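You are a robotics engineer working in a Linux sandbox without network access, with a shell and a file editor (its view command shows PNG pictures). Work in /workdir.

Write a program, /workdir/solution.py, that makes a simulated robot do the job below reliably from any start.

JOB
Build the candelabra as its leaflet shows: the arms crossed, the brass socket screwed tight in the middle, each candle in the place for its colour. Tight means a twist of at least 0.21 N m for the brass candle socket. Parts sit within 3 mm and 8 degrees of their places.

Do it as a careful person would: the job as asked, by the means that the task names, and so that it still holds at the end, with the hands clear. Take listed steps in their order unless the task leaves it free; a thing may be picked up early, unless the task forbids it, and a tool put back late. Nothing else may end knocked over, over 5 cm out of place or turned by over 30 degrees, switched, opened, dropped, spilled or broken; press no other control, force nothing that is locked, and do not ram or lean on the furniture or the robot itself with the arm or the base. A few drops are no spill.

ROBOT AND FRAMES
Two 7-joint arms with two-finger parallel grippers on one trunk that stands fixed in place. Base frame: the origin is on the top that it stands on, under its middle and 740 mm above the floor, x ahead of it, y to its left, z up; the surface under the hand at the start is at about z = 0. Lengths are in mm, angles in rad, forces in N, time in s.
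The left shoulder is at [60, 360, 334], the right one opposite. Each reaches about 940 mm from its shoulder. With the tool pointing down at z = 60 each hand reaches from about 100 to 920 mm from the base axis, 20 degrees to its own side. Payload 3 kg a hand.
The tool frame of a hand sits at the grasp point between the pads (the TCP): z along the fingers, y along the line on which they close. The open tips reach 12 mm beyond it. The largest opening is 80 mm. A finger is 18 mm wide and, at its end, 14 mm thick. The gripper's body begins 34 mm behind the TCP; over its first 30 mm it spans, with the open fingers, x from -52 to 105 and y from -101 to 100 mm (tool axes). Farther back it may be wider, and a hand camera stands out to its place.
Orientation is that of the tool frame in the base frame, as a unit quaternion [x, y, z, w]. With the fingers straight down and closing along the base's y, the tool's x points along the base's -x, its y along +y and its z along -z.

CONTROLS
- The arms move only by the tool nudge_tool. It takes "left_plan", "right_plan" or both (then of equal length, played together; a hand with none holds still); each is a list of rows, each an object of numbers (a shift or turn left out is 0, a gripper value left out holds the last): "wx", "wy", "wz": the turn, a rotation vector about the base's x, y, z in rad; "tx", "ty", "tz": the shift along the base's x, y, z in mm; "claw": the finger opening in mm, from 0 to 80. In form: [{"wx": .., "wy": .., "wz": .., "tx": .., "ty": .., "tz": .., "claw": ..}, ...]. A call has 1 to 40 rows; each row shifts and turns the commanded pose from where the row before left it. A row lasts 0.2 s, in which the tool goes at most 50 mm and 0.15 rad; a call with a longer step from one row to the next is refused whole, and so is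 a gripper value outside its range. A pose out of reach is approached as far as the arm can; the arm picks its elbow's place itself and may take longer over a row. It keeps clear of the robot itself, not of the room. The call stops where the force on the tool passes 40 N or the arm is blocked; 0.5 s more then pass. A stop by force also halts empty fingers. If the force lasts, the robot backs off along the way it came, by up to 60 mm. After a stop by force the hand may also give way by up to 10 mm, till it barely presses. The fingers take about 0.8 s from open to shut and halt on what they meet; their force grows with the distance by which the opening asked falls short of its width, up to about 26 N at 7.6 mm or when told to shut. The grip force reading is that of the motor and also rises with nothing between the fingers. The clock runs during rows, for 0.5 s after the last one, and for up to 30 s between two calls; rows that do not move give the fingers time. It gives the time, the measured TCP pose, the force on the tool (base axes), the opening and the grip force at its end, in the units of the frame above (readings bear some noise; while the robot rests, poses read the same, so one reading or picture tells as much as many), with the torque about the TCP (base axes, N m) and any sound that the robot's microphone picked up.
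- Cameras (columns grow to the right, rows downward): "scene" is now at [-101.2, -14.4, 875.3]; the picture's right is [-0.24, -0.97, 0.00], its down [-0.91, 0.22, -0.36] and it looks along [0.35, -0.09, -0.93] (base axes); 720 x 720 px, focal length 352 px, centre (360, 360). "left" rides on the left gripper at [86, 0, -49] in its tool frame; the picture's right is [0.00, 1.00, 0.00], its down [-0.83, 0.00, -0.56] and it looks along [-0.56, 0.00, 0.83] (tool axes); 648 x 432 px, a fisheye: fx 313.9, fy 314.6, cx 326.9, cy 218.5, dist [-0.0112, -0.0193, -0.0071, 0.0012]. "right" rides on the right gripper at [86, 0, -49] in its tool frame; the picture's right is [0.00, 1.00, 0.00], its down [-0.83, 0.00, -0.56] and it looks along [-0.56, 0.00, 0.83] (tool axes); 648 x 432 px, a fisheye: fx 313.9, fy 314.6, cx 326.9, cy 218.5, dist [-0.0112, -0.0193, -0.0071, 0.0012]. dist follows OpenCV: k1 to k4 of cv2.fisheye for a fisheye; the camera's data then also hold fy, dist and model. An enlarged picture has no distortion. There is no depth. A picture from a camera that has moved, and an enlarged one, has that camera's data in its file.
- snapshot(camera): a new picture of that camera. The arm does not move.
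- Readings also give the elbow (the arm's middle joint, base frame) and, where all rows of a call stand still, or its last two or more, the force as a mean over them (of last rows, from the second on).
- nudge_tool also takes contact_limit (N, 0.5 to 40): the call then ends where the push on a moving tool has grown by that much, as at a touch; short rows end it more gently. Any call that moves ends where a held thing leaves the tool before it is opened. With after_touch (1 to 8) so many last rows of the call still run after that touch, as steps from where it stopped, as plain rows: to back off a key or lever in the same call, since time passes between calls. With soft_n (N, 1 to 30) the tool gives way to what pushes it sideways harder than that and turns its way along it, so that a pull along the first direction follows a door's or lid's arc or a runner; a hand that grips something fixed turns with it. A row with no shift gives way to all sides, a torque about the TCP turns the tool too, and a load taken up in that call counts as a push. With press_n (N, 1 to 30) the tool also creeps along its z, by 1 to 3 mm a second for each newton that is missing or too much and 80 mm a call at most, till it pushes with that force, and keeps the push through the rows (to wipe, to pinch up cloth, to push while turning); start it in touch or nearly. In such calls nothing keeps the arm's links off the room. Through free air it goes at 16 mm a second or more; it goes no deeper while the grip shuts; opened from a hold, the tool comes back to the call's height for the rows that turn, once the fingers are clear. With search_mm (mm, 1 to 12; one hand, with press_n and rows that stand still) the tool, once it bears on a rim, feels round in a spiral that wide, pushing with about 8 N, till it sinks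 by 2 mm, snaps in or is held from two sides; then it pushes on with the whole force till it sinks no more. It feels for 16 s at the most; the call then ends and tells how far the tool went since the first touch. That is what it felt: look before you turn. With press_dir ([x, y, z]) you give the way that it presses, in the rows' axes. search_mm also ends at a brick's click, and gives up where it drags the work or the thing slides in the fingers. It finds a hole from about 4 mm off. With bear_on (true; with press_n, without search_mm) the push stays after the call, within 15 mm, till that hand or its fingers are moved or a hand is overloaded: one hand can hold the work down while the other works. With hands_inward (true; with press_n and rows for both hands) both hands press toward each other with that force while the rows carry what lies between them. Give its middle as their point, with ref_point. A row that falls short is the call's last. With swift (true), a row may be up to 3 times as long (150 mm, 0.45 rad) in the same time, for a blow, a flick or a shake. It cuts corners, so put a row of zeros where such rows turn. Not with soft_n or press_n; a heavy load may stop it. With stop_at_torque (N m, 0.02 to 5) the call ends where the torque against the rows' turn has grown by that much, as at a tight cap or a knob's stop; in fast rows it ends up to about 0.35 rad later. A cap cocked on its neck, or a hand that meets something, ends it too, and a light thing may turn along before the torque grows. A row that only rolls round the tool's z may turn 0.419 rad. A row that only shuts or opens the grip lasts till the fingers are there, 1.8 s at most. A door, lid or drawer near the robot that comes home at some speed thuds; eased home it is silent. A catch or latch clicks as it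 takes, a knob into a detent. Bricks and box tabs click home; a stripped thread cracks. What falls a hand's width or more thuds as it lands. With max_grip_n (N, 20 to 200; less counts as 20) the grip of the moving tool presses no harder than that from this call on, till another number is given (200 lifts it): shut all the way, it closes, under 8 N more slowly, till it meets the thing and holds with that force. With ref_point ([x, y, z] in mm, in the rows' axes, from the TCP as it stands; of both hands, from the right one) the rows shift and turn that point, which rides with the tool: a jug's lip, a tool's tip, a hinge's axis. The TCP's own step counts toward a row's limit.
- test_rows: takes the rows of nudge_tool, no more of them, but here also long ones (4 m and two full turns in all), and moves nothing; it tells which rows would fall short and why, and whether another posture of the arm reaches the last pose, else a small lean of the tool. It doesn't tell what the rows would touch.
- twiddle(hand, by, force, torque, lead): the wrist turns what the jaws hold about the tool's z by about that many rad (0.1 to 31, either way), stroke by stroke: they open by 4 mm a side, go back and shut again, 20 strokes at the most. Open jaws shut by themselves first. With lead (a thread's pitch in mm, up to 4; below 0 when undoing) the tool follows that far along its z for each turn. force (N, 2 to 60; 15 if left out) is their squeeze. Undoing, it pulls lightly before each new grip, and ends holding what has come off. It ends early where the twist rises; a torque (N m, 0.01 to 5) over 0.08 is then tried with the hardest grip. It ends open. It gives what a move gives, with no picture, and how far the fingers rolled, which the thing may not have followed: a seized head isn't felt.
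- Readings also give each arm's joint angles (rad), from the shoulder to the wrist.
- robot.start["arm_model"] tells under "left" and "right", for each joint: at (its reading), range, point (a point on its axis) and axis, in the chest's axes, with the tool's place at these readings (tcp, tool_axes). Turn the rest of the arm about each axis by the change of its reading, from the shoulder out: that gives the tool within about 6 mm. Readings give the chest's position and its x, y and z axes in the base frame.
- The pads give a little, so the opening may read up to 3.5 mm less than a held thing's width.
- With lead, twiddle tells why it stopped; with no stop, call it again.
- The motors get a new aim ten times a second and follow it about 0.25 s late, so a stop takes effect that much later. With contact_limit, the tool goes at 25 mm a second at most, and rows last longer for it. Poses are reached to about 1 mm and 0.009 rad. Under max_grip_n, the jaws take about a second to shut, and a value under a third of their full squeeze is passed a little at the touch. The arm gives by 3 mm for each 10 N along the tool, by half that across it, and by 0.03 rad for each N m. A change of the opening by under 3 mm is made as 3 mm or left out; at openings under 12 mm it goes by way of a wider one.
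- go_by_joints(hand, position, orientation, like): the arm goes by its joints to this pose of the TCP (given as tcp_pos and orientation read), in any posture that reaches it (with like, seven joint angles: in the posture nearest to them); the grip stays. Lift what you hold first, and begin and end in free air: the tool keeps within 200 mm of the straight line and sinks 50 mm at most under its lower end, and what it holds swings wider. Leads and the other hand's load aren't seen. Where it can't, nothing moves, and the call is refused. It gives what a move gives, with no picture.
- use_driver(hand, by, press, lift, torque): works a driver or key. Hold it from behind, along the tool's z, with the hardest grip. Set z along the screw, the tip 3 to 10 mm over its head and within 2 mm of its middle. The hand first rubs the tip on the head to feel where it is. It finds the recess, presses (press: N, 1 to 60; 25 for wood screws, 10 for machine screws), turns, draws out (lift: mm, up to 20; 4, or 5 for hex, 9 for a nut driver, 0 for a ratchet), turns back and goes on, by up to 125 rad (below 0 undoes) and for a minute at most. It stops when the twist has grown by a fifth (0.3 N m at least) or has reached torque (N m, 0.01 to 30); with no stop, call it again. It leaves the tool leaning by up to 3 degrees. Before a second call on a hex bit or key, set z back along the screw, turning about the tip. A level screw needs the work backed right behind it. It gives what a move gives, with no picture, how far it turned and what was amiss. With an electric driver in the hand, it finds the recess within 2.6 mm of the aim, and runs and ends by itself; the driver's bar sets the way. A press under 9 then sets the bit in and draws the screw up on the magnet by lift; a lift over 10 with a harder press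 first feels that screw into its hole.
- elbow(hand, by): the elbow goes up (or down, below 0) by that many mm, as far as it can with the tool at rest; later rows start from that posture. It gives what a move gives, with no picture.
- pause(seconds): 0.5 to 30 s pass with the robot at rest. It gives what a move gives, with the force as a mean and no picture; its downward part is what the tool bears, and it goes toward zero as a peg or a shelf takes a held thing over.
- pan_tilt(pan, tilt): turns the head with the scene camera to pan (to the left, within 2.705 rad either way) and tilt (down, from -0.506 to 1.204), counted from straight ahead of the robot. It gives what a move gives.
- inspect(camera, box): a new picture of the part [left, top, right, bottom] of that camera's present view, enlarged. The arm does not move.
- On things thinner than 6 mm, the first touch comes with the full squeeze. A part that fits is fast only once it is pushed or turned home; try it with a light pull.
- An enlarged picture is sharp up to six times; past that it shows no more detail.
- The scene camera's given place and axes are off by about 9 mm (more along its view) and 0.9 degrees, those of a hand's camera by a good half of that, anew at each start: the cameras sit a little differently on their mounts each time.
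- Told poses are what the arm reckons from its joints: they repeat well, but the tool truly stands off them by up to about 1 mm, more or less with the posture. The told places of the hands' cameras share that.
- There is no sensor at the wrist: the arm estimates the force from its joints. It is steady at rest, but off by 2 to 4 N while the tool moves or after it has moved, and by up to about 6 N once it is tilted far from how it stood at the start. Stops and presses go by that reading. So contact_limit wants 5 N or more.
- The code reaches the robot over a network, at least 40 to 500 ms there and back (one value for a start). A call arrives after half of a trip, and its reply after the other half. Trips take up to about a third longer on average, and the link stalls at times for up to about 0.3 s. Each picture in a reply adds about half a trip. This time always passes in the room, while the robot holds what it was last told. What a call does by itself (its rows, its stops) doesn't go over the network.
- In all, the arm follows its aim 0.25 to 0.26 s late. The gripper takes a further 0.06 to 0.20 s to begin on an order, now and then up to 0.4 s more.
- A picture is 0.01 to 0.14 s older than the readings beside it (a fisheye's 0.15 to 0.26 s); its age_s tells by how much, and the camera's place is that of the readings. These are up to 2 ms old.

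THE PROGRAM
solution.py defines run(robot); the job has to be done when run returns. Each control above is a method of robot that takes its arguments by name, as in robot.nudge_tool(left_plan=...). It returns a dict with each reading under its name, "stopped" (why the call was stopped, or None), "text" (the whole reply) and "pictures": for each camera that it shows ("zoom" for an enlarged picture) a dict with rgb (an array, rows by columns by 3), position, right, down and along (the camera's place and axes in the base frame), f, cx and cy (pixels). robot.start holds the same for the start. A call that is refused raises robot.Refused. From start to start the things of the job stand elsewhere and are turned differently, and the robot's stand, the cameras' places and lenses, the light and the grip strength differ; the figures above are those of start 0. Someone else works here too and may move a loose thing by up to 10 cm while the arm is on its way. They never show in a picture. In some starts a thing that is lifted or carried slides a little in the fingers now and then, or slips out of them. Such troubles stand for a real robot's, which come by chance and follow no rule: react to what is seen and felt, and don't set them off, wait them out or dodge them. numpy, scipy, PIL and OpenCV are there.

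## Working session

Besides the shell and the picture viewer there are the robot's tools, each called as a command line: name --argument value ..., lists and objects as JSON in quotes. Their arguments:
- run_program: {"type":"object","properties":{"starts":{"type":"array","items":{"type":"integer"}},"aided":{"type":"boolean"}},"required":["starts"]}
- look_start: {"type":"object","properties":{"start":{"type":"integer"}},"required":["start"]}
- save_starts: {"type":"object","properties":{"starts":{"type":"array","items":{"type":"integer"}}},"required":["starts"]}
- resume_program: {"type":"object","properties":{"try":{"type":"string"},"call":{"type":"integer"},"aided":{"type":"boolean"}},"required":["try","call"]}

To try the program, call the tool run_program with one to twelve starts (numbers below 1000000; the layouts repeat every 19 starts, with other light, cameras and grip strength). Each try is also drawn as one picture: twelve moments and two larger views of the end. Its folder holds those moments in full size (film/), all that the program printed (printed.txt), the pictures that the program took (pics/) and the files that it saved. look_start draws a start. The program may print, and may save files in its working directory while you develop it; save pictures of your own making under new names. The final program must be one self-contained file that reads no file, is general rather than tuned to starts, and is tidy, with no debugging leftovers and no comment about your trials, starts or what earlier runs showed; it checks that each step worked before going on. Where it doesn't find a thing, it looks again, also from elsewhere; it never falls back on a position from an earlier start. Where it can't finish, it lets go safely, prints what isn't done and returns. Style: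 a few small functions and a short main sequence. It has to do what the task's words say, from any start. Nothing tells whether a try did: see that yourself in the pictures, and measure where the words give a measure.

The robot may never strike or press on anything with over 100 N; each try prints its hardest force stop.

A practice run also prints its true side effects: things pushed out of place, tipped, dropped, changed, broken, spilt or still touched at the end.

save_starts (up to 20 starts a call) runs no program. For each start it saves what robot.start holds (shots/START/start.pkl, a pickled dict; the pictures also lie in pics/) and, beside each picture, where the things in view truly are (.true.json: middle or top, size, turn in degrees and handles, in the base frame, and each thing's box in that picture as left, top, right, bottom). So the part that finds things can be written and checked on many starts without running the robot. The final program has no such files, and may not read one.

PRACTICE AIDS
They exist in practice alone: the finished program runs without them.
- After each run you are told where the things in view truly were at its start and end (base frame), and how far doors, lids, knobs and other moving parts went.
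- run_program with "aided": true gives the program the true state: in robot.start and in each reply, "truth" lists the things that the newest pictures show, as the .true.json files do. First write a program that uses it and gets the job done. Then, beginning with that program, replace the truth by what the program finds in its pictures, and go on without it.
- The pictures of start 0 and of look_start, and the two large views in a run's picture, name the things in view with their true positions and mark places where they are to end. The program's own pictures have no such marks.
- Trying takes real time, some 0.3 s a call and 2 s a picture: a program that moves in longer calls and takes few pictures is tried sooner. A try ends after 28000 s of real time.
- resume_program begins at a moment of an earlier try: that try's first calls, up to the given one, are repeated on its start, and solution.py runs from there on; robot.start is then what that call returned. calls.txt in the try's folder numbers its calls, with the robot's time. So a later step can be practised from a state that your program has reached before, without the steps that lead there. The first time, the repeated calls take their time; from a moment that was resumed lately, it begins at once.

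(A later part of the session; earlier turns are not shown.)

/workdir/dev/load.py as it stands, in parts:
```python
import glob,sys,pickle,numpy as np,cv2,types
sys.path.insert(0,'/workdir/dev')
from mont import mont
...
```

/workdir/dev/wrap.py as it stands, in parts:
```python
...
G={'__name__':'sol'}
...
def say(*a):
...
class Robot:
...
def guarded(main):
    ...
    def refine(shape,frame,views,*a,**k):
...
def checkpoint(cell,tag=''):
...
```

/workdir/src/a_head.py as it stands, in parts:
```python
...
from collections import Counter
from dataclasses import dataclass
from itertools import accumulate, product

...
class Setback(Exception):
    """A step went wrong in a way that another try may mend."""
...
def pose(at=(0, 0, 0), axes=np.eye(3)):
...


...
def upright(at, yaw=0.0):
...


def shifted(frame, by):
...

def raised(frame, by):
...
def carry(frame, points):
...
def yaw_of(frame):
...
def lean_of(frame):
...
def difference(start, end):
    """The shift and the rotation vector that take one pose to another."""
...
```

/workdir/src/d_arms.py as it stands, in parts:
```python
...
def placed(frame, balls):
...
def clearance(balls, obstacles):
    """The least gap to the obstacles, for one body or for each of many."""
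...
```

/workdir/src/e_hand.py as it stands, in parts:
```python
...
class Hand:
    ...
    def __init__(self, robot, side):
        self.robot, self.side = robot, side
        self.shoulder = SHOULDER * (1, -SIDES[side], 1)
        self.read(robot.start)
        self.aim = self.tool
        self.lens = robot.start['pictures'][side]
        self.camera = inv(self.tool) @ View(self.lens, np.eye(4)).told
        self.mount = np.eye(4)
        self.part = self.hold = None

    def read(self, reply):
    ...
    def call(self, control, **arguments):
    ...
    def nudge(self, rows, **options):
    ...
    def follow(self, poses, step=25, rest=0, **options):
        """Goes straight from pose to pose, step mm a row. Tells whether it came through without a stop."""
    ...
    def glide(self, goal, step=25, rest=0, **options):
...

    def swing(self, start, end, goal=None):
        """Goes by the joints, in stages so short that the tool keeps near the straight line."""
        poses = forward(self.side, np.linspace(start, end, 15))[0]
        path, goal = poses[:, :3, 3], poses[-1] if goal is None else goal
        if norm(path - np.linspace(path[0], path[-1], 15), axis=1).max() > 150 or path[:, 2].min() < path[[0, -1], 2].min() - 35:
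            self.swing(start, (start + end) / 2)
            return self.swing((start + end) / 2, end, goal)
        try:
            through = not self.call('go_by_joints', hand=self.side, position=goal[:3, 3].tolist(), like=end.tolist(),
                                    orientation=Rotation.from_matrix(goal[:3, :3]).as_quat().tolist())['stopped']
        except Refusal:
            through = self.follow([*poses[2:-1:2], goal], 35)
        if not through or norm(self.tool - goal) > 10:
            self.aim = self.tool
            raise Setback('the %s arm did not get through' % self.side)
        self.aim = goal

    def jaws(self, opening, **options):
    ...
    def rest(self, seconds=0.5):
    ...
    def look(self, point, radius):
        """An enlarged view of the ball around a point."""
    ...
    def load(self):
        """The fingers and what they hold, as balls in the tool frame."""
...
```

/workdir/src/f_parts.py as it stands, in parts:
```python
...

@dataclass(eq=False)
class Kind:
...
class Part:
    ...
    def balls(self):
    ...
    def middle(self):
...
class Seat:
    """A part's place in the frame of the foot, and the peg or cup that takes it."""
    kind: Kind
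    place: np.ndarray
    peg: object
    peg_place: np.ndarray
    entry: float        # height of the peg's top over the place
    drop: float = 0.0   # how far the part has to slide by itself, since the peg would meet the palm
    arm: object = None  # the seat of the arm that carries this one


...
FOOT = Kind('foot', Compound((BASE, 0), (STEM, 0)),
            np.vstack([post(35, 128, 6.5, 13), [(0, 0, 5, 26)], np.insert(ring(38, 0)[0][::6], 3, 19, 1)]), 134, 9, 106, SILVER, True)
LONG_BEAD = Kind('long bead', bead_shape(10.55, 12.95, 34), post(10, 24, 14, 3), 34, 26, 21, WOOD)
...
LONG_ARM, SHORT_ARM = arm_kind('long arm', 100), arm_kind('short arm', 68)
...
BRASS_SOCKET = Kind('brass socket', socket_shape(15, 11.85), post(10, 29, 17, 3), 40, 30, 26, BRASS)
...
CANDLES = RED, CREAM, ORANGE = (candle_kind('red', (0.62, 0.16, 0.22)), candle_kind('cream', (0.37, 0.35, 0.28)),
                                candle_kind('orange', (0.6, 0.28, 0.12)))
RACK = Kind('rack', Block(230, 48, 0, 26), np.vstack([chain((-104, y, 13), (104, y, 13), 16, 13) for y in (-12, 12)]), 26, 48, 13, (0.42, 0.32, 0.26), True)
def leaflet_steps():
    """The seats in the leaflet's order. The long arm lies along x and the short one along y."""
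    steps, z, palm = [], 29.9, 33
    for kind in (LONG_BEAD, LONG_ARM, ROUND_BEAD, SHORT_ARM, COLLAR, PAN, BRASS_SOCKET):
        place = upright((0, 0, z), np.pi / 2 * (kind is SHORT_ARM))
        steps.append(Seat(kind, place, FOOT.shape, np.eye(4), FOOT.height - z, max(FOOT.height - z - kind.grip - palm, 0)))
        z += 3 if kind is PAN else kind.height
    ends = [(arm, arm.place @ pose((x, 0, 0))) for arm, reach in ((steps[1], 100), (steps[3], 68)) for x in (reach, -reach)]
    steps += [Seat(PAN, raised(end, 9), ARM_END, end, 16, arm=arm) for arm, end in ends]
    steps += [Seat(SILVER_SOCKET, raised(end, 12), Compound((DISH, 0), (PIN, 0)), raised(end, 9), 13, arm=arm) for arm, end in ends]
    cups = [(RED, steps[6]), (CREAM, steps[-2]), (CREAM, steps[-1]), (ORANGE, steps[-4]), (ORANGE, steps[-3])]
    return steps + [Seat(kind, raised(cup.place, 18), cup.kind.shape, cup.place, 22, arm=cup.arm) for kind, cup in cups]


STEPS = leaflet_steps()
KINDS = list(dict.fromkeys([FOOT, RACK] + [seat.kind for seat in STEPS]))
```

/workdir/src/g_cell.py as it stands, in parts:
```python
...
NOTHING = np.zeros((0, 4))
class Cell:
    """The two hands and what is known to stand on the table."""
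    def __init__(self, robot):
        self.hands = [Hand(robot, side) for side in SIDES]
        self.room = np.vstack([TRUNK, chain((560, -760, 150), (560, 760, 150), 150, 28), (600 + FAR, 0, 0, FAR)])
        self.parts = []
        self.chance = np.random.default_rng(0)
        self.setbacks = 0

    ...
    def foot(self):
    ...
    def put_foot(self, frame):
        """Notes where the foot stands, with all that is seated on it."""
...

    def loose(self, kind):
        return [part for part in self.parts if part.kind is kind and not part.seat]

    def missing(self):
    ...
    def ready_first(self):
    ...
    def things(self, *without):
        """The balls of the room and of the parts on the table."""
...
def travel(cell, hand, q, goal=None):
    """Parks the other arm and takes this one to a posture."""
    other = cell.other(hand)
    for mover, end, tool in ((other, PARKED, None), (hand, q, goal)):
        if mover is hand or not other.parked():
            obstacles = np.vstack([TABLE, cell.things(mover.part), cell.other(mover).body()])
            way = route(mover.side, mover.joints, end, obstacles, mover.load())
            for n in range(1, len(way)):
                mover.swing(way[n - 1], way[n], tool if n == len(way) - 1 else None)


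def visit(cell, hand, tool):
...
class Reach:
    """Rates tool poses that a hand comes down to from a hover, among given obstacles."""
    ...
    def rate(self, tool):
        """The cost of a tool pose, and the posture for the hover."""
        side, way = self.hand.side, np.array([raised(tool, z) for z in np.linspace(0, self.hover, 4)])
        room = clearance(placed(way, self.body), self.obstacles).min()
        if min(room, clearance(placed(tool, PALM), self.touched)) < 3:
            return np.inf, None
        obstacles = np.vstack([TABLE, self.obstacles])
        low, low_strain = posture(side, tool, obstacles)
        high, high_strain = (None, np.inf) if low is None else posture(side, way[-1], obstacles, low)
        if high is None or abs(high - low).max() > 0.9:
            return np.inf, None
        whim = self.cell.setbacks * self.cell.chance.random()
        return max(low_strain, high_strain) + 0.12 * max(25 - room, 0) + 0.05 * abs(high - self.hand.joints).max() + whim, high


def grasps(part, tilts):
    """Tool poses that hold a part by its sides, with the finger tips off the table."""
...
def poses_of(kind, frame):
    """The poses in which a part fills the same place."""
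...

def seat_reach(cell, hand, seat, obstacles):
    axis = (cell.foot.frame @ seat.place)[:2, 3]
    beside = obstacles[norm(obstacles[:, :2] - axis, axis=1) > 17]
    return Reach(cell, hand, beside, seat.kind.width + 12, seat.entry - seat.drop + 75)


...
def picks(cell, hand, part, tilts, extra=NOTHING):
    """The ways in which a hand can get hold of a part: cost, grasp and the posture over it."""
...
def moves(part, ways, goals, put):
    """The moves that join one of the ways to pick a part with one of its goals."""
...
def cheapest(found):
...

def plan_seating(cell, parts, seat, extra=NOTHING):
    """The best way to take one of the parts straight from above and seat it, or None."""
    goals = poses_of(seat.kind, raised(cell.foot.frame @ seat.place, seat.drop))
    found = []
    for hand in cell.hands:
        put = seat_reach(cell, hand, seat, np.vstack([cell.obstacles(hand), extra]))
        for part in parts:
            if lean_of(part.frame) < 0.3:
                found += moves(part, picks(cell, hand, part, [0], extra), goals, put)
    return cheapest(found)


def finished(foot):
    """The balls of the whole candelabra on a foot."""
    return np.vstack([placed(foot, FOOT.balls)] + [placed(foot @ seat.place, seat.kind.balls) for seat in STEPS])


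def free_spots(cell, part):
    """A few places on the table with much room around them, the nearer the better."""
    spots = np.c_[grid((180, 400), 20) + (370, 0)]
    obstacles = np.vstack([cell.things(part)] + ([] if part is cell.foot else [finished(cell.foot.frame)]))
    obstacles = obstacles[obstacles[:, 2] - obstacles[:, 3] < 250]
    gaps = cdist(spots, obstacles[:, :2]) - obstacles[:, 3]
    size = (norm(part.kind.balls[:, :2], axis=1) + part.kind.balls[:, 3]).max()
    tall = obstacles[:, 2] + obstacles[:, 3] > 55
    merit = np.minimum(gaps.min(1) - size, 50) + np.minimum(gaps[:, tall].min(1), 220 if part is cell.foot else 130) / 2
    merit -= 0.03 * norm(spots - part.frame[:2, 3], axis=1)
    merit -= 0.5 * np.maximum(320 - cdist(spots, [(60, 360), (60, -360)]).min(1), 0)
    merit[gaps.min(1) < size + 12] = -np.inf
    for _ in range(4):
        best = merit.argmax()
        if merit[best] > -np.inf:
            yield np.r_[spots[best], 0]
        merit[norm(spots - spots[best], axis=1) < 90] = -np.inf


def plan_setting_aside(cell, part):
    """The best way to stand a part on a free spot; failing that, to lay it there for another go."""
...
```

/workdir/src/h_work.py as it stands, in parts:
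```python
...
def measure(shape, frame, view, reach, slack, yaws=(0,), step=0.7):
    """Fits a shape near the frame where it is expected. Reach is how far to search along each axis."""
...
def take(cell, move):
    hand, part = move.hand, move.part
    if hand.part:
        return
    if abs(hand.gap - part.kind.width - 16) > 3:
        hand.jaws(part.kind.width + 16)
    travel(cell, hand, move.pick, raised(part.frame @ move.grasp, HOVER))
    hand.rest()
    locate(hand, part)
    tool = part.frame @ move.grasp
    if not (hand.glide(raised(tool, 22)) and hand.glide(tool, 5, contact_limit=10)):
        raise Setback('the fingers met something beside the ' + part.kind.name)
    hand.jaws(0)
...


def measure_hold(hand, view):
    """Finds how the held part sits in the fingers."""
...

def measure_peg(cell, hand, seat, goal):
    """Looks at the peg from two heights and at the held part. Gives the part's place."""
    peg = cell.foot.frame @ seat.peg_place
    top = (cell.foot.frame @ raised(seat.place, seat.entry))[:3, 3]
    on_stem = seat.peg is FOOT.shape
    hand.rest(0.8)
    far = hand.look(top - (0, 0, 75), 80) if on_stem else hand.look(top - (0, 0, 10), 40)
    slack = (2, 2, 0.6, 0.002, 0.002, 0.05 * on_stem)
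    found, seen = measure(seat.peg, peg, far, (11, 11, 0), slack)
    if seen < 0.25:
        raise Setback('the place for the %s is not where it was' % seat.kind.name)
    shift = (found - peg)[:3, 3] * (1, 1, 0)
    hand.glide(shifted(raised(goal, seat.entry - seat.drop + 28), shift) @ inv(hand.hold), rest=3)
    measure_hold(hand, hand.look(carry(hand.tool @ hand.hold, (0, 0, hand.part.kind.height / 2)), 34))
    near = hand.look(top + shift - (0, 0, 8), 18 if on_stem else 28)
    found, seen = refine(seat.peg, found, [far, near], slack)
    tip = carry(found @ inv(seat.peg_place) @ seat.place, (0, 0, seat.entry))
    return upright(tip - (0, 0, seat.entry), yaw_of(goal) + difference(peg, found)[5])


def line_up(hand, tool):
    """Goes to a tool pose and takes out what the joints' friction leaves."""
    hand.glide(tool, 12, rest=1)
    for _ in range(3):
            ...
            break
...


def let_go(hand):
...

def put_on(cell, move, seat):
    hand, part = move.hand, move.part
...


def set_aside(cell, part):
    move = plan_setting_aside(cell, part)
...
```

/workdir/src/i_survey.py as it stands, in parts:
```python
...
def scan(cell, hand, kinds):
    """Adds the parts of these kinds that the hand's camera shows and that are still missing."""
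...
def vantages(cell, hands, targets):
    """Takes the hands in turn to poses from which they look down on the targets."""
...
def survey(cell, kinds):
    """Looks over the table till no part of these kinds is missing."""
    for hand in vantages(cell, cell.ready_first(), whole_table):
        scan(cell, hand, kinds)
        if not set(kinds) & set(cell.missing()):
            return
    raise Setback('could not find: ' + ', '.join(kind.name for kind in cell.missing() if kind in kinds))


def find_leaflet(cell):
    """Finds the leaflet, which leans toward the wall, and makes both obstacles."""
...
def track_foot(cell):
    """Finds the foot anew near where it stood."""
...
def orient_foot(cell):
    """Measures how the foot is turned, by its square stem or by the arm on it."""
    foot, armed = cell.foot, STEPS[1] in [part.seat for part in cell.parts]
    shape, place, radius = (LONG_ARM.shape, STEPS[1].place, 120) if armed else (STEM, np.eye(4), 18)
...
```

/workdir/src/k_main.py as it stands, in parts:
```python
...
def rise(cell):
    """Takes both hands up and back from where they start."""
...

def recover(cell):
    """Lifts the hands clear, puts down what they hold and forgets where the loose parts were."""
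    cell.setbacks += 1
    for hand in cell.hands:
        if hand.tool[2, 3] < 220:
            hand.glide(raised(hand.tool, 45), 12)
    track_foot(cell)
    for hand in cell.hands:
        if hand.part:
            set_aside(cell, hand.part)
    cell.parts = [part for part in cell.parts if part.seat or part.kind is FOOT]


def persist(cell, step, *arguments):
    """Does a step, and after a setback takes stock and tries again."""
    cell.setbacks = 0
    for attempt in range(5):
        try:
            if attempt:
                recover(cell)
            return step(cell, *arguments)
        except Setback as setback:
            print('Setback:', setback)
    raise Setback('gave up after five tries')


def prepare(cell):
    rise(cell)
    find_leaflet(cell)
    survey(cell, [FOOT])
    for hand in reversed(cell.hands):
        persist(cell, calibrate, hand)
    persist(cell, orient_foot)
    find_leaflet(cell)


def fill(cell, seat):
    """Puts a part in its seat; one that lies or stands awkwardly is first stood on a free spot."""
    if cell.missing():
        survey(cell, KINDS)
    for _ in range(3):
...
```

```bash
cd /workdir; python - <<'EOF'
def sub(f,a,b):
    s=open(f).read(); assert s.count(a)==1,(f,a,s.count(a)); open(f,'w').write(s.replace(a,b))
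def cut(f,a,b,new):
    s=open(f).read(); i=s.index(a); j=s.index(b,i) if b else len(s); open(f,'w').write(s[:i]+new+s[j:])
sub('src/a_head.py','from dataclasses import dataclass\n','from copy import copy\nfrom dataclasses import dataclass\n')
sub('src/f_parts.py','''    peg_place: np.ndarray
    entry: float        # height of the peg's top over the place
''','''    level: float        # height of the place over the peg's origin
    entry: float        # height of the peg's top over the place
''')
sub('src/f_parts.py','FOOT.shape, np.eye(4), FOOT.height - z','FOOT.shape, z, FOOT.height - z')
sub('src/f_parts.py','ARM_END, end, 16','ARM_END, 9, 16')
sub('src/f_parts.py','(PIN, 0)), raised(end, 9), 13','(PIN, 0)), 3, 13')
sub('src/f_parts.py','cup.kind.shape, cup.place, 22','cup.kind.shape, 18, 22')
sub('src/g_cell.py','''    def loose(self, kind):''','''    def seated(self, seat):
        return next((part for part in self.parts if part.seat is seat), None)

    def place(self, seat):
        """Where a seat is now. The arms have some play on the stem."""
        arm = seat.arm and self.seated(seat.arm)
        return (arm.frame @ inv(seat.arm.place) if arm else self.foot.frame) @ seat.place

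    def loose(self, kind):''')
sub('src/g_cell.py','axis = (cell.foot.frame @ seat.place)[:2, 3]','axis = cell.place(seat)[:2, 3]')
cut('src/g_cell.py','def seat_reach','@dataclass','''def seat_reach(cell, hand, seat):
    obstacles = cell.obstacles(hand)
    beside = obstacles[norm(obstacles[:, :2] - cell.place(seat)[:2, 3], axis=1) > 17]
    return Reach(cell, hand, beside, seat.kind.width + 12, seat.entry - seat.drop + 75)


''')
cut('src/g_cell.py','def plan_seating','def finished','''def plan_seating(cell, seat):
    """The best way to take a part straight from above and seat it, or None."""
    goals = poses_of(seat.kind, raised(cell.place(seat), seat.drop))
    found = []
    for hand in cell.hands:
        put = seat_reach(cell, hand, seat)
        for part in cell.loose(seat.kind):
            if lean_of(part.frame) < 0.3:
                found += moves(part, picks(cell, hand, part, [0]), goals, put)
    return cheapest(found)


def rehearse(cell, foot):
    """How hard it is to reach all seats, and the candles in the rack, with the foot in this pose."""
    trial, cost = copy(cell), 0
    trial.parts = [part for part in cell.parts if part.kind in (RACK, *CANDLES)]
    if clearance(finished(foot), trial.things()) < 12:
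        return np.inf
    trial.parts.append(Part(FOOT, foot))
    for seat in STEPS:
        goal = Part(seat.kind, raised(trial.place(seat), seat.drop), seat)
        reaches = [seat_reach(trial, hand, seat) for hand in cell.hands]
        cost += min(reach(tool)[0] for reach, tool in product(reaches, grasps(goal, [0])))
        trial.parts.append(Part(seat.kind, trial.place(seat), seat))
    return np.inf if any(hemmed_in(trial, part) for kind in CANDLES for part in trial.loose(kind)) else cost


def hemmed_in(cell, part):
    """Tells whether a part cannot be taken straight from above while the candelabra is in the way."""
    built = finished(cell.foot.frame, STEPS if part.kind in CANDLES else STEPS[:-5])
    return lean_of(part.frame) > 0.3 or not any(picks(cell, hand, part, [0], built) for hand in cell.hands)


''')
cut('src/g_cell.py','def finished','def free_spots','''def finished(foot, seats=STEPS):
    """The balls of the candelabra on a foot."""
    return np.vstack([placed(foot, FOOT.balls)] + [placed(foot @ seat.place, seat.kind.balls) for seat in seats])


''')
sub('src/g_cell.py','''                mover.swing(way[n - 1], way[n], tool if n == len(way) - 1 else None)
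''','''                mover.swing(way[n - 1], way[n], tool if n == len(way) - 1 else None)
    hand.hover = hand.aim[2, 3]
''')
sub('src/e_hand.py','''        self.aim = self.tool
        self.lens''','''        self.aim, self.hover = self.tool, 0
        self.lens''')
sub('src/e_hand.py','''    def swing(self''','''    def lift(self):
        """Goes straight up to the height from which the hand came down."""
        self.glide(raised(self.aim, max(self.hover - self.aim[2, 3], 0)), 15)
        self.hover = 0

    def swing(self''')
cut('src/h_work.py','def measure_peg','def line_up','''def measure_peg(cell, hand, seat, goal):
    """Looks at the peg from two heights and at the held part. Gives the part's place."""
    peg, top = raised(cell.place(seat), -seat.level), carry(cell.place(seat), (0, 0, seat.entry))
    on_stem = seat.peg is FOOT.shape
    stack = np.vstack([NOTHING] + [part.balls() for part in cell.parts if part.seat and on_stem])
    hand.rest(0.8)
    far = hand.look(top - (0, 0, 75), 80) if on_stem else hand.look(top - (0, 0, 10), 40)
    far.cover = np.vstack([stack, placed(hand.tool, hand.load())])
    slack = (2, 2, 0.6, 0.002, 0.002, 0.05 * on_stem)
    found, seen = measure(seat.peg, peg, far, (11, 11, 0), slack)
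    if seen < 0.25:
        raise Setback('the place for the %s is not where it was' % seat.kind.name)
    shift = (found - peg)[:3, 3] * (1, 1, 0)
    hand.glide(shifted(raised(goal, seat.entry - seat.drop + 28), shift) @ inv(hand.hold), rest=3)
    measure_hold(hand, hand.look(carry(hand.tool @ hand.hold, (0, 0, hand.part.kind.height / 2)), 34))
    near = hand.look(top + shift - (0, 0, 8), 18 if on_stem else 28)
    near.cover = stack[stack[:, 2] < 105]
    found, seen = refine(seat.peg, found, [far, near], slack)
    tip = carry(found, (0, 0, seat.level + seat.entry))
    return upright(tip - (0, 0, seat.entry), yaw_of(goal) + difference(peg, found)[5])


''')
cut('src/h_work.py','def put_on','def set_aside','''def lower(cell, hand, seat, goal):
    """Brings the held part down on its peg. Tells whether it went on."""
    place = measure_peg(cell, hand, seat, goal)
    if not seat.kind.keyed:
        place = upright(place[:3, 3], yaw_of(hand.tool @ hand.hold))
    line_up(hand, raised(place, seat.entry + 2.5) @ inv(hand.hold))
    hand.glide(raised(hand.aim, seat.drop - seat.entry - 2), 2.5, contact_limit=7)
    height = (hand.tool @ hand.hold - place)[2, 3]
    return height < (seat.entry - 3 if seat.kind is BRASS_SOCKET else seat.drop + 3)


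def check_seat(cell, hand, part, seat):
    """Makes sure by a picture that a part sits in its seat."""
    kind, place = part.kind, cell.place(seat)
    view = hand.look(carry(place, (0, 0, max(kind.height - 30, kind.height / 2))), 75 if kind.keyed else 42)
    frame, seen = measure(kind.shape, place, view, (2, 2, 5), (0.5, 0.5, 3, 0.03, 0.03, 0.1 * kind.keyed),
                          np.linspace(-0.1, 0.1, 7) if kind.keyed else (0,))
    if seen < 0.25 or norm((frame - place)[:3, 3]) > 3 or lean_of(frame) > 0.1:
        raise Setback('the %s is not in its place' % kind.name)
    part.frame, part.seat = upright(place[:3, 3], yaw_of(frame)), seat


def put_on(cell, move, seat):
    hand, part = move.hand, move.part
    travel(cell, hand, move.put, raised(move.goal @ move.grasp, seat.entry - seat.drop + 75))
    hover = hand.aim
    for _ in range(3):
        if lower(cell, hand, seat, move.goal):
            break
        hand.follow([raised(hand.aim, hover[2, 3] - hand.aim[2, 3]), hover], 15)
    else:
        raise Setback('the %s would not go on' % part.kind.name)
    if part.kind is BRASS_SOCKET:
        screw(cell, hand)
    else:
        let_go(hand)
    hand.glide(raised(hand.aim, seat.entry - seat.drop + 30), 15, rest=2)
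    check_seat(cell, hand, part, seat)


''')
sub('src/i_survey.py',"foot, armed = cell.foot, STEPS[1] in [part.seat for part in cell.parts]","foot, armed = cell.foot, cell.seated(STEPS[1])")
cut('src/k_main.py','def recover',None,'''def recover(cell):
    """Lifts the hands clear, puts down what they hold and forgets what may have moved."""
    cell.setbacks += 1
    for hand in cell.hands:
        hand.lift()
    track_foot(cell)
    for hand in cell.hands:
        if hand.part:
            set_aside(cell, hand.part)
    cell.parts = [part for part in cell.parts if part.seat or part.kind is FOOT or cell.setbacks < 2 and part is not cell.handled]


def persist(cell, step, *arguments):
    """Does a step, and after a setback takes stock and tries again."""
    cell.setbacks = 0
    for attempt in range(5):
        try:
            if attempt:
                recover(cell)
            return step(cell, *arguments)
        except Setback as setback:
            print('Setback:', setback)
    raise Setback('gave up after five tries')


def prepare(cell):
    rise(cell)
    find_leaflet(cell)
    survey(cell, [FOOT])
    for hand in reversed(cell.hands):
        persist(cell, calibrate, hand)
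    find_leaflet(cell)


def make_room(cell):
    """Chooses the way of the long arm, and moves the foot and the parts that would be hard to reach later."""
    survey(cell, KINDS)
    for _ in range(3):
        orient_foot(cell)
        choices = [cell.foot.frame @ upright((0, 0, 0), yaw) for yaw in (0, np.pi / 2)]
        costs = [rehearse(cell, foot) for foot in choices]
        if min(costs) < np.inf:
            break
        set_aside(cell, cell.foot)
    else:
        raise Setback('no room for the candelabra')
    cell.put_foot(choices[np.argmin(costs)])
    for part in list(cell.parts):
        if part.kind not in (FOOT, RACK, LONG_BEAD, LONG_ARM) and hemmed_in(cell, part):
            set_aside(cell, part)


def fill(cell, seat):
    """Puts a part in its seat; one that lies or stands awkwardly is first stood on a free spot."""
    survey(cell, KINDS)
    for _ in range(3):
        move = plan_seating(cell, seat)
        if move:
            take(cell, move)
            return put_on(cell, move, seat)
        set_aside(cell, cell.loose(seat.kind)[0])
    raise Setback('no way to bring the %s to its place' % seat.kind.name)
''')
sub('src/i_survey.py','''    for hand in vantages(cell, cell.ready_first(), whole_table):
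        scan(cell, hand, kinds)
        if not set(kinds) & set(cell.missing()):
            return
    raise Setback('could not find: ' + ', '.join(kind.name for kind in cell.missing() if kind in kinds))
''','''    stands = vantages(cell, cell.ready_first(), whole_table)
    while set(kinds) & set(cell.missing()):
        hand = next(stands, None)
        if hand is None:
            raise Setback('could not find: ' + ', '.join(kind.name for kind in cell.missing() if kind in kinds))
        scan(cell, hand, kinds)
''')
sub('src/g_cell.py','''        self.parts = []
''','''        self.parts, self.handled = [], None
''')
sub('src/h_work.py','''    hand, part = move.hand, move.part
    if hand.part:
''','''    hand, part = move.hand, move.part
    cell.handled = part
    if hand.part:
''')
EOF
cat > solution.py <<'EOF'
import sys,os; sys.path.insert(0,'/workdir/dev')
import wrap; from wrap import say,keep,draw,describe,checkpoint,restore
globals().update({k:v for k,v in wrap.G.items() if not k.startswith('__')})
K=int(os.getcwd().split('start')[-1])
def arms(cell,hand):
    tool=hand.aim
    hand.glide(raised(tool,45),15,rest=3)
    for s in (STEPS[1],STEPS[3]):
        p=cell.seated(s);view=hand.look(p.middle(),120)
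        f,seen=measure(p.kind.shape,p.frame,view,(1.4,1.4,0),(1,1,1,0,0,0.1),np.arange(-0.8,0.8,0.02))
        p.frame=upright(p.frame[:3,3],yaw_of(f))
    hand.glide(tool,10)
def screw(cell,hand):
    part=hand.part;hand.part=None
    for n in range(3):
        r=hand.call('twiddle',hand=hand.side,by=31,force=15,torque=0.3 if K%2 else 0.06,lead=1.25)
        if r['stopped']: break
    hand.aim=hand.tool
    arms(cell,hand)
    hand.jaws(0);hand.rest(1);say('torque0',hand.torque,hand.force)
    for n in range(3):
        st=hand.nudge([{'wz':-0.04}]*12,press_n=12,stop_at_torque=0.3)
        hand.rest(1);say('torque',hand.torque,hand.force,yaw_of(hand.tool))
        if st: break
    hand.aim=hand.tool
    hand.jaws(42);hand.rest(1);say('torque open',hand.torque,hand.force)
    arms(cell,hand)
wrap.G['screw']=screw
def main(robot):
    cell=Cell(robot)
    prepare(cell)
    survey(cell,KINDS);checkpoint(cell,'surveyed')
    persist(cell,make_room)
    for seat in STEPS:
        say('STEP',STEPS.index(seat),seat.kind.name)
        persist(cell,fill,seat)
    for hand in cell.hands: hand.lift()
run=wrap.guarded(main)
EOF
cat > dev/dry.py <<'EOF'
from load import *
import time
class R:
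    def __init__(s,k): s.start=pickle.load(open('/workdir/shots/%d/start.pkl'%k,'rb'))
def cell_of(path,k):
    st=pickle.load(open(path,'rb'));cell=Cell(R(k%19));cell.room=st['room']
    cell.parts=[Part(globals()[n],f,None if s is None else STEPS[s]) for n,f,s in st['parts']]
    return cell
if __name__=='__main__':
    cell=cell_of('/workdir/runs/012_start0/ck/130.pkl',0)
    cell.parts=[p for p in cell.parts if not p.seat]
    for yaw in(0,np.pi/2):
        t=time.time();print(rehearse(cell,cell.foot.frame@upright((0,0,0),yaw)),time.time()-t)
    t=time.time();print([p.kind.name for p in cell.parts if p.kind not in(FOOT,RACK) and hemmed_in(cell,p)],time.time()-t)
EOF
ls runs/012_start0/ck; cd dev; python dry.py
```

```text
107.pkl
130.pkl
6.959159453663233 2.782428741455078
6.0536472886474995 2.368312120437622
['silver socket', 'drip pan', 'drip pan', 'brass socket'] 0.8747649192810059
```

```bash
cd /workdir/dev; cat > t11.py <<'EOF'
from dry import *
cell=cell_of('/workdir/runs/012_start0/ck/130.pkl',0)
cell.parts=[p for p in cell.parts if not p.seat]
for p in cell.parts:
    if p.kind not in(FOOT,RACK) and hemmed_in(cell,p):
        print(p.kind.name,p.frame[:3,3],[[len(picks(cell,h,p,[t])) for t in (0,0.25,0.5,-0.25,-0.5,-0.7)] for h in cell.hands])
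        t=time.time();m=plan_setting_aside(cell,p);print('   ->',m.hand.side,m.goal[:3,3],m.cost,'tilt',lean_of(p.frame@m.grasp@np.diag([1,-1,-1,1.])),time.time()-t)
EOF
python t11.py
```

```text
silver socket [ 220.19 -440.08    0.  ] [[0, 12, 8, 11, 6, 5], [0, 0, 0, 0, 0, 0]]
   -> right [230.  80.   0.] 2.1883735407348044 tilt 0.6999999999999997 0.6937355995178223
drip pan [ 203.98 -334.87    0.  ] [[0, 8, 3, 3, 3, 0], [0, 3, 5, 0, 3, 4]]
   -> left [250. 100.   0.] 0.9775887239473807 tilt 0.6999999999999998 0.7794628143310547
drip pan [  86.12 -487.46    0.  ] [[0, 5, 2, 0, 1, 0], [0, 0, 0, 0, 0, 0]]
   -> right [250. 100.   0.] 4.907643761738924 tilt 0.2500000000000002 0.3539419174194336
brass socket [349.46 338.18  15.  ] [[0, 0, 0, 0, 0, 0], [0, 2, 1, 2, 2, 2]]
   -> left [390. 360.   0.] 2.7728921938601134 tilt 0.4999999999999999 0.1752173900604248
```

```bash
cd /workdir; python - <<'EOF'
def sub(f,a,b):
    s=open(f).read(); assert s.count(a)==1,(f,a,s.count(a)); open(f,'w').write(s.replace(a,b))
sub('src/g_cell.py','''        whim = self.cell.setbacks * self.cell.chance.random()
        return max(low_strain, high_strain) + 0.12 * max(25 - room, 0) + 0.05 * abs(high - self.hand.joints).max() + whim, high
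''','''        cost = max(low_strain, high_strain) + 0.12 * max(25 - room, 0) + 1.2 * (np.pi - lean_of(tool))
        return cost + 0.05 * abs(high - self.hand.joints).max() + self.cell.setbacks * self.cell.chance.random(), high
''')
EOF
cd dev; python t11.py
```

```text
silver socket [ 220.19 -440.08    0.  ] [[0, 12, 8, 11, 6, 5], [0, 0, 0, 0, 0, 0]]
   -> right [230.  80.   0.] 3.868373540734803 tilt 0.6999999999999997 0.6614046096801758
drip pan [ 203.98 -334.87    0.  ] [[0, 8, 3, 3, 3, 0], [0, 3, 5, 0, 3, 4]]
   -> left [250. 100.   0.] 2.4800627462924427 tilt 0.4999999999999999 0.719240665435791
drip pan [  86.12 -487.46    0.  ] [[0, 5, 2, 0, 1, 0], [0, 0, 0, 0, 0, 0]]
   -> right [250. 100.   0.] 5.507643761738923 tilt 0.2500000000000002 0.34551382064819336
brass socket [349.46 338.18  15.  ] [[0, 0, 0, 0, 0, 0], [0, 2, 1, 2, 2, 2]]
   -> left [390. 360.   0.] 4.657847786013988 tilt 0.4999999999999999 0.15272307395935059
```

run_program --starts '[2,5,6,9,11,16]'

```text
start 2: the program ran to its end; ended at 525 s after 373 calls; force stops 0; side effects: none; picture: runs/015_start2/film.png
truly, at the start (base frame, mm): candelabra foot middle [361.0, 15.0, 67.0], turned -72.0 degrees; long wooden bead middle [320.0, 259.0, 17.0], turned 73.0 degrees; long candle arm middle [220.0, 166.0, 13.0], turned -70.0 degrees; round wooden bead middle [471.0, 466.0, 13.0], turned 156.0 degrees; short candle arm middle [574.0, 236.0, 13.0], turned -101.0 degrees; drip pan middle [337.0, 183.0, 5.0], turned 59.0 degrees; drip pan middle [372.0, -367.0, 5.0], turned 177.0 degrees; silver candle socket middle [544.0, 60.0, 20.0], turned -82.0 degrees; drip pan middle [76.0, -180.0, 5.0], turned 46.0 degrees; silver candle socket middle [297.0, -170.0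, 20.0], turned -38.0 degrees; drip pan middle [160.0, 1.0, 5.0], turned -96.0 degrees; silver candle socket middle [279.0, -250.0, 20.0], turned 140.0 degrees; drip pan middle [155.0, -91.0, 5.0], turned -85.0 degrees; silver candle socket middle [291.0, -304.0, 20.0], turned 171.0 degrees; red dinner candle middle [440.0, 250.0, 50.0], turned -83.0 degrees; cream dinner candle middle [429.0, 342.0, 50.0], turned -83.0 degrees
truly, at the end (base frame, mm): candelabra foot middle [361.0, 15.0, 67.0], turned -72.0 degrees; long wooden bead middle [320.0, 259.0, 17.0], turned 73.0 degrees; long candle arm middle [220.0, 166.0, 13.0], turned -70.0 degrees; round wooden bead middle [471.0, 466.0, 13.0], turned 156.0 degrees; short candle arm middle [574.0, 236.0, 13.0], turned -101.0 degrees; brass collar middle [550.0, 400.0, 6.0], turned 101.0 degrees; drip pan middle [337.0, 183.0, 5.0], turned 59.0 degrees; drip pan middle [391.0, -360.0, 5.0], turned -167.0 degrees; silver candle socket middle [530.0, 100.0, 20.0], turned -97.0 degrees; drip pan middle [76.0, -180.0, 5.0], turned 46.0 degrees; silver candle socket middle [297.0, -170.0, 20.0], turned -38.0 degrees; drip pan middle [160.0, 1.0, 5.0], turned -96.0 degrees; silver candle socket middle [279.0, -250.0, 20.0], turned 140.0 degrees; drip pan middle [155.0, -91.0, 5.0], turned -85.0 degrees; silver candle socket middle [291.0, -304.0, 20.0], turned 171.0 degrees; red dinner candle middle [440.0, 250.0, 50.0], turned -83.0 degrees
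Setback: the left arm did not get through
Setback: the left arm did not get through
Setback: the left arm did not get through
Setback: the left arm did not get through
Setback: the left arm did not get through
Traceback (most recent call last):
  File "/workdir/dev/wrap.py", line 53, in run
    try: main(Robot(robot))
         ~~~~^^^^^^^^^^^^^^
  File "solution.py", line 33, in main
    persist(cell,make_room)
    ~~~~~~~^^^^^^^^^^^^^^^^
  File "/workdir/src/k_main.py", line 32, in persist
    raise Setback('gave up after five tries')
sol.Setback: gave up after five tries

start 5: the program ran to its end; ended at 395 s after 219 calls; force stops 0; side effects: cb long is still touched; picture: runs/015_start5/film.png
truly, at the start (base frame, mm): candelabra foot middle [310.0, -223.0, 67.0], turned 175.0 degrees; long wooden bead middle [397.0, -42.0, 17.0], turned -47.0 degrees; long candle arm middle [204.0, 241.0, 13.0], turned 68.0 degrees; round wooden bead middle [287.0, 18.0, 13.0], turned 27.0 degrees; short candle arm middle [335.0, 203.0, 13.0], turned -89.0 degrees; brass collar middle [536.0, 255.0, 6.0], turned -158.0 degrees; drip pan middle [204.0, 23.0, 5.0], turned 132.0 degrees; drip pan middle [338.0, -337.0, 5.0], turned -38.0 degrees; silver candle socket middle [191.0, -224.0, 20.0], turned 36.0 degrees; drip pan middle [316.0, -493.0, 5.0], turned 88.0 degrees; silver candle socket middle [439.0, -282.0, 20.0], turned 134.0 degrees; drip pan middle [497.0, -77.0, 5.0], turned -148.0 degrees; silver candle socket middle [466.0, -368.0, 20.0], turned -91.0 degrees; drip pan middle [222.0, -62.0, 5.0], turned 103.0 degrees; silver candle socket middle [347.0, -564.0, 20.0], turned 95.0 degrees; red dinner candle middle [464.0, 109.0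, 50.0], turned -82.0 degrees
truly, at the end (base frame, mm): candelabra foot middle [310.0, -223.0, 67.0], turned 175.0 degrees; long wooden bead middle [309.0, -223.0, 47.0], turned -95.0 degrees; long candle arm middle [288.0, -179.0, 369.0], turned -97.0 degrees; round wooden bead middle [287.0, 18.0, 13.0], turned 27.0 degrees; short candle arm middle [335.0, 203.0, 13.0], turned -89.0 degrees; brass collar middle [536.0, 255.0, 6.0], turned -158.0 degrees; drip pan middle [204.0, 23.0, 5.0], turned 132.0 degrees; drip pan middle [471.0, 339.0, 5.0], turned -165.0 degrees; silver candle socket middle [250.0, 97.0, 20.0], turned -10.0 degrees; drip pan middle [316.0, -493.0, 5.0], turned 88.0 degrees; silver candle socket middle [439.0, -282.0, 20.0], turned 134.0 degrees; drip pan middle [497.0, -77.0, 5.0], turned -148.0 degrees; silver candle socket middle [466.0, -368.0, 20.0], turned -91.0 degrees; drip pan middle [222.0, -62.0, 5.0], turned 103.0 degrees; silver candle socket middle [347.0, -564.0, 20.0], turned 95.0 degrees; red dinner candle middle [464.0, 109.0, 50.0], turned -82.0 degrees
Setback: the left arm did not get through
Setback: no way to take hold of the long arm
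Setback: no way to take hold of the long arm
Setback: no way to take hold of the long arm
Setback: no way to take hold of the long arm
Traceback (most recent call last):
  File "/workdir/dev/wrap.py", line 53, in run
    try: main(Robot(robot))
         ~~~~^^^^^^^^^^^^^^
  File "solution.py", line 36, in main
    persist(cell,fill,seat)
    ~~~~~~~^^^^^^^^^^^^^^^^
  File "/workdir/src/k_main.py", line 32, in persist
    raise Setback('gave up after five tries')
sol.Setback: gave up after five tries

start 6: the program ran to its end; ended at 639 s after 415 calls; force stops 0; side effects: none; picture: runs/015_start6/film.png
truly, at the start (base frame, mm): candelabra foot middle [269.0, -85.0, 67.0], turned 73.0 degrees; long wooden bead middle [242.0, 87.0, 17.0], turned -32.0 degrees; long candle arm middle [190.0, 231.0, 13.0], turned -175.0 degrees; round wooden bead middle [610.0, 111.0, 13.0], turned 123.0 degrees; short candle arm middle [540.0, -131.0, 13.0], turned 35.0 degrees; brass collar middle [464.0, 332.0, 6.0], turned 45.0 degrees; drip pan middle [339.0, -196.0, 5.0], turned 179.0 degrees; drip pan middle [263.0, -366.0, 5.0], turned -129.0 degrees; silver candle socket middle [392.0, -56.0, 20.0], turned 21.0 degrees; drip pan middle [174.0, -251.0, 5.0], turned -174.0 degrees; silver candle socket middle [410.0, -411.0, 20.0], turned -6.0 degrees; drip pan middle [339.0, -491.0, 5.0], turned 20.0 degrees; silver candle socket middle [440.0, -474.0, 20.0], turned 134.0 degrees; drip pan middle [309.0, -270.0, 5.0], turned 35.0 degrees; silver candle socket middle [332.0, -636.0, 20.0], turned 59.0 degrees; red dinner candle middle [450.0, 150.0, 50.0], turned -90.0 degrees
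truly, at the end (base frame, mm): candelabra foot middle [269.0, -85.0, 67.0], turned 73.0 degrees; long wooden bead middle [269.0, -85.0, 47.0], turned -47.0 degrees; long candle arm middle [190.0, 231.0, 13.0], turned -175.0 degrees; round wooden bead middle [610.0, 111.0, 13.0], turned 123.0 degrees; short candle arm middle [540.0, -131.0, 13.0], turned 35.0 degrees; brass collar middle [464.0, 332.0, 6.0], turned 45.0 degrees; drip pan middle [339.0, -196.0, 5.0], turned 179.0 degrees; drip pan middle [263.0, -366.0, 5.0], turned -129.0 degrees; silver candle socket middle [392.0, -56.0, 20.0], turned 21.0 degrees; drip pan middle [390.0, -321.0, 5.0], turned -173.0 degrees; silver candle socket middle [410.0, -411.0, 20.0], turned -6.0 degrees; drip pan middle [311.0, 161.0, 5.0], turned 63.0 degrees; silver candle socket middle [440.0, -474.0, 20.0], turned 134.0 degrees; drip pan middle [309.0, -270.0, 5.0], turned 35.0 degrees; silver candle socket middle [332.0, -636.0, 20.0], turned 59.0 degrees; red dinner candle middle [450.0, 150.0, 50.0], turned -90.0 degrees
Setback: the right arm did not get through
Setback: the right arm did not get through
Setback: the right arm did not get through
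Setback: the right arm did not get through
Setback: the right arm did not get through
Traceback (most recent call last):
  File "/workdir/dev/wrap.py", line 53, in run
    try: main(Robot(robot))
         ~~~~^^^^^^^^^^^^^^
  File "solution.py", line 36, in main
    persist(cell,fill,seat)
    ~~~~~~~^^^^^^^^^^^^^^^^
  File "/workdir/src/k_main.py", line 32, in persist
    raise Setback('gave up after five tries')
sol.Setback: gave up after five tries

start 9: the program ran to its end; ended at 360 s after 268 calls; force stops 0; side effects: none; picture: runs/015_start9/film.png
truly, at the start (base frame, mm): candelabra foot middle [196.0, -2.0, 67.0], turned 162.0 degrees; long wooden bead middle [222.0, -129.0, 17.0], turned 122.0 degrees; long candle arm middle [74.0, 171.0, 13.0], turned 145.0 degrees; round wooden bead middle [553.0, 350.0, 13.0], turned -132.0 degrees; short candle arm middle [537.0, 49.0, 13.0], turned -4.0 degrees; brass collar middle [539.0, 123.0, 6.0], turned -4.0 degrees; drip pan middle [153.0, -187.0, 5.0], turned -70.0 degrees; silver candle socket middle [401.0, -134.0, 20.0], turned 19.0 degrees; drip pan middle [305.0, -514.0, 5.0], turned 2.0 degrees; silver candle socket middle [315.0, -333.0, 20.0], turned -65.0 degrees; drip pan middle [229.0, -195.0, 5.0], turned 5.0 degrees; silver candle socket middle [264.0, -277.0, 20.0], turned -119.0 degrees; drip pan middle [320.0, -149.0, 5.0], turned -59.0 degrees; silver candle socket middle [295.0, -391.0, 20.0], turned 39.0 degrees; red dinner candle middle [350.0, 255.0, 50.0], turned -89.0 degrees; cream dinner candle middle [349.0, 347.0, 50.0], turned -89.0 degrees
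truly, at the end (base frame, mm): candelabra foot middle [196.0, -2.0, 67.0], turned 162.0 degrees; long wooden bead middle [222.0, -129.0, 17.0], turned 122.0 degrees; long candle arm middle [74.0, 171.0, 13.0], turned 145.0 degrees; round wooden bead middle [553.0, 350.0, 13.0], turned -132.0 degrees; short candle arm middle [537.0, 49.0, 13.0], turned -4.0 degrees; brass collar middle [539.0, 123.0, 6.0], turned -4.0 degrees; drip pan middle [164.0, -448.0, 5.0], turned -81.0 degrees; drip pan middle [153.0, -187.0, 5.0], turned -70.0 degrees; silver candle socket middle [401.0, -134.0, 20.0], turned 19.0 degrees; drip pan middle [305.0, -514.0, 5.0], turned 2.0 degrees; silver candle socket middle [315.0, -333.0, 20.0], turned -65.0 degrees; drip pan middle [229.0, -195.0, 5.0], turned 5.0 degrees; silver candle socket middle [264.0, -277.0, 20.0], turned -119.0 degrees; drip pan middle [320.0, -149.0, 5.0], turned -59.0 degrees; silver candle socket middle [295.0, -391.0, 20.0], turned 39.0 degrees; red dinner candle middle [350.0, 255.0, 50.0], turned -89.0 degrees
Setback: the right arm did not get through
Setback: the left arm did not get through
Setback: the left arm did not get through
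Setback: the left arm did not get through
Setback: the left arm did not get through
Traceback (most recent call last):
  File "/workdir/dev/wrap.py", line 53, in run
    try: main(Robot(robot))
         ~~~~^^^^^^^^^^^^^^
  File "solution.py", line 33, in main
    persist(cell,make_room)
    ~~~~~~~^^^^^^^^^^^^^^^^
  File "/workdir/src/k_main.py", line 32, in persist
    raise Setback('gave up after five tries')
sol.Setback: gave up after five tries

start 11: the program ran to its end; ended at 399 s after 310 calls; force stops 0; side effects: none; picture: runs/015_start11/film.png
truly, at the start (base frame, mm): candelabra foot middle [273.0, -45.0, 67.0], turned -3.0 degrees; long wooden bead middle [448.0, 0.0, 17.0], turned 0.0 degrees; long candle arm middle [219.0, 331.0, 13.0], turned -55.0 degrees; round wooden bead middle [555.0, 372.0, 13.0], turned -116.0 degrees; short candle arm middle [140.0, 27.0, 13.0], turned 82.0 degrees; brass collar middle [522.0, 254.0, 6.0], turned -144.0 degrees; drip pan middle [151.0, -164.0, 5.0], turned -72.0 degrees; drip pan middle [251.0, -494.0, 5.0], turned -53.0 degrees; silver candle socket middle [538.0, -62.0, 20.0], turned 92.0 degrees; drip pan middle [190.0, -246.0, 5.0], turned -86.0 degrees; silver candle socket middle [364.0, -290.0, 20.0], turned 55.0 degrees; drip pan middle [421.0, -146.0, 5.0], turned -75.0 degrees; silver candle socket middle [425.0, -363.0, 20.0], turned 126.0 degrees; drip pan middle [339.0, -212.0, 5.0], turned -139.0 degrees; silver candle socket middle [376.0, -433.0, 20.0], turned -83.0 degrees; red dinner candle middle [421.0, 244.0, 50.0], turned -103.0 degrees
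truly, at the end (base frame, mm): candelabra foot middle [273.0, -45.0, 67.0], turned -3.0 degrees; long wooden bead middle [448.0, 0.0, 17.0], turned 0.0 degrees; long candle arm middle [219.0, 331.0, 13.0], turned -55.0 degrees; round wooden bead middle [555.0, 372.0, 13.0], turned -116.0 degrees; short candle arm middle [550.0, 101.0, 13.0], turned 120.0 degrees; brass collar middle [522.0, 254.0, 6.0], turned -144.0 degrees; drip pan middle [151.0, -164.0, 5.0], turned -72.0 degrees; drip pan middle [251.0, -494.0, 5.0], turned -53.0 degrees; silver candle socket middle [538.0, -62.0, 20.0], turned 92.0 degrees; drip pan middle [190.0, -246.0, 5.0], turned -86.0 degrees; silver candle socket middle [364.0, -290.0, 20.0], turned 55.0 degrees; drip pan middle [421.0, -146.0, 5.0], turned -75.0 degrees; silver candle socket middle [425.0, -363.0, 20.0], turned 126.0 degrees; drip pan middle [339.0, -212.0, 5.0], turned -139.0 degrees; silver candle socket middle [376.0, -433.0, 20.0], turned -83.0 degrees; red dinner candle middle [421.0, 244.0, 50.0], turned -103.0 degrees
Setback: no way to take hold of the brass socket
Setback: no way to take hold of the brass socket
Setback: no way to take hold of the brass socket
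Setback: no way to take hold of the brass socket
Setback: no way to take hold of the brass socket
Traceback (most recent call last):
  File "/workdir/dev/wrap.py", line 53, in run
    try: main(Robot(robot))
         ~~~~^^^^^^^^^^^^^^
  File "solution.py", line 33, in main
    persist(cell,make_room)
    ~~~~~~~^^^^^^^^^^^^^^^^
  File "/workdir/src/k_main.py", line 32, in persist
    raise Setback('gave up after five tries')
sol.Setback: gave up after five tries

start 16: the program ran to its end; ended at 2313 s after 1324 calls; force stops 0; side effects: none; picture: runs/015_start16/film.png
truly, at the start (base frame, mm): candelabra foot middle [231.0, 9.0, 67.0], turned 124.0 degrees; long wooden bead middle [285.0, 154.0, 17.0], turned -66.0 degrees; long candle arm middle [485.0, 61.0, 13.0], turned -158.0 degrees; round wooden bead middle [233.0, 153.0, 13.0], turned -8.0 degrees; short candle arm middle [358.0, 308.0, 13.0], turned -92.0 degrees; brass collar middle [210.0, 306.0, 6.0], turned -156.0 degrees; drip pan middle [308.0, -166.0, 5.0], turned -35.0 degrees; drip pan middle [168.0, -206.0, 5.0], turned -52.0 degrees; silver candle socket middle [542.0, -48.0, 20.0], turned 89.0 degrees; drip pan middle [336.0, -502.0, 5.0], turned -37.0 degrees; silver candle socket middle [397.0, -253.0, 20.0], turned 41.0 degrees; drip pan middle [409.0, -67.0, 5.0], turned -18.0 degrees; silver candle socket middle [413.0, -317.0, 20.0], turned -122.0 degrees; drip pan middle [224.0, -409.0, 5.0], turned 51.0 degrees; silver candle socket middle [464.0, -409.0, 20.0], turned 6.0 degrees; red dinner candle middle [450.0, 250.0, 50.0], turned -90.0 degrees
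truly, at the end (base frame, mm): candelabra foot middle [231.0, 9.0, 67.0], turned 124.0 degrees; long wooden bead middle [231.0, 9.0, 47.0], turned -17.0 degrees; long candle arm middle [231.0, 9.0, 76.0], turned -56.0 degrees; round wooden bead middle [231.0, 9.0, 86.0], turned -61.0 degrees; short candle arm middle [231.0, 9.0, 112.0], turned 37.0 degrees; drip pan middle [288.0, -73.0, 78.0], turned -61.0 degrees; drip pan middle [177.0, -31.0, 111.0], turned -61.0 degrees; silver candle socket middle [288.0, -73.0, 96.0], turned -13.0 degrees; drip pan middle [176.0, 92.0, 77.0], turned -152.0 degrees; silver candle socket middle [177.0, -32.0, 130.0], turned -13.0 degrees; drip pan middle [231.0, 9.0, 125.0], turned 1.0 degrees; silver candle socket middle [413.0, -317.0, 20.0], turned -122.0 degrees; drip pan middle [285.0, 49.0, 114.0], turned 73.0 degrees; silver candle socket middle [176.0, 92.0, 96.0], turned 174.0 degrees; red dinner candle middle [450.0, 250.0, 50.0], turned -90.0 degrees; cream dinner candle middle [450.0, 342.0, 50.0], turned -90.0 degrees
Setback: the short arm is not where it was
Setback: the brass socket would not go on
Setback: the brass socket would not go on
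Setback: no way to bring the drip pan to its place
Setback: no way to bring the drip pan to its place
Setback: no way to bring the drip pan to its place
Setback: the silver socket is not in its place
Setback: could not find: silver socket
Setback: could not find: silver socket
Setback: could not find: silver socket
Setback: could not find: silver socket
Traceback (most recent call last):
  File "/workdir/dev/wrap.py", line 53, in run
    try: main(Robot(robot))
         ~~~~^^^^^^^^^^^^^^
  File "solution.py", line 36, in main
    persist(cell,fill,seat)
    ~~~~~~~^^^^^^^^^^^^^^^^
  File "/workdir/src/k_main.py", line 32, in persist
    raise Setback('gave up after five tries')
sol.Setback: gave up after five tries
```

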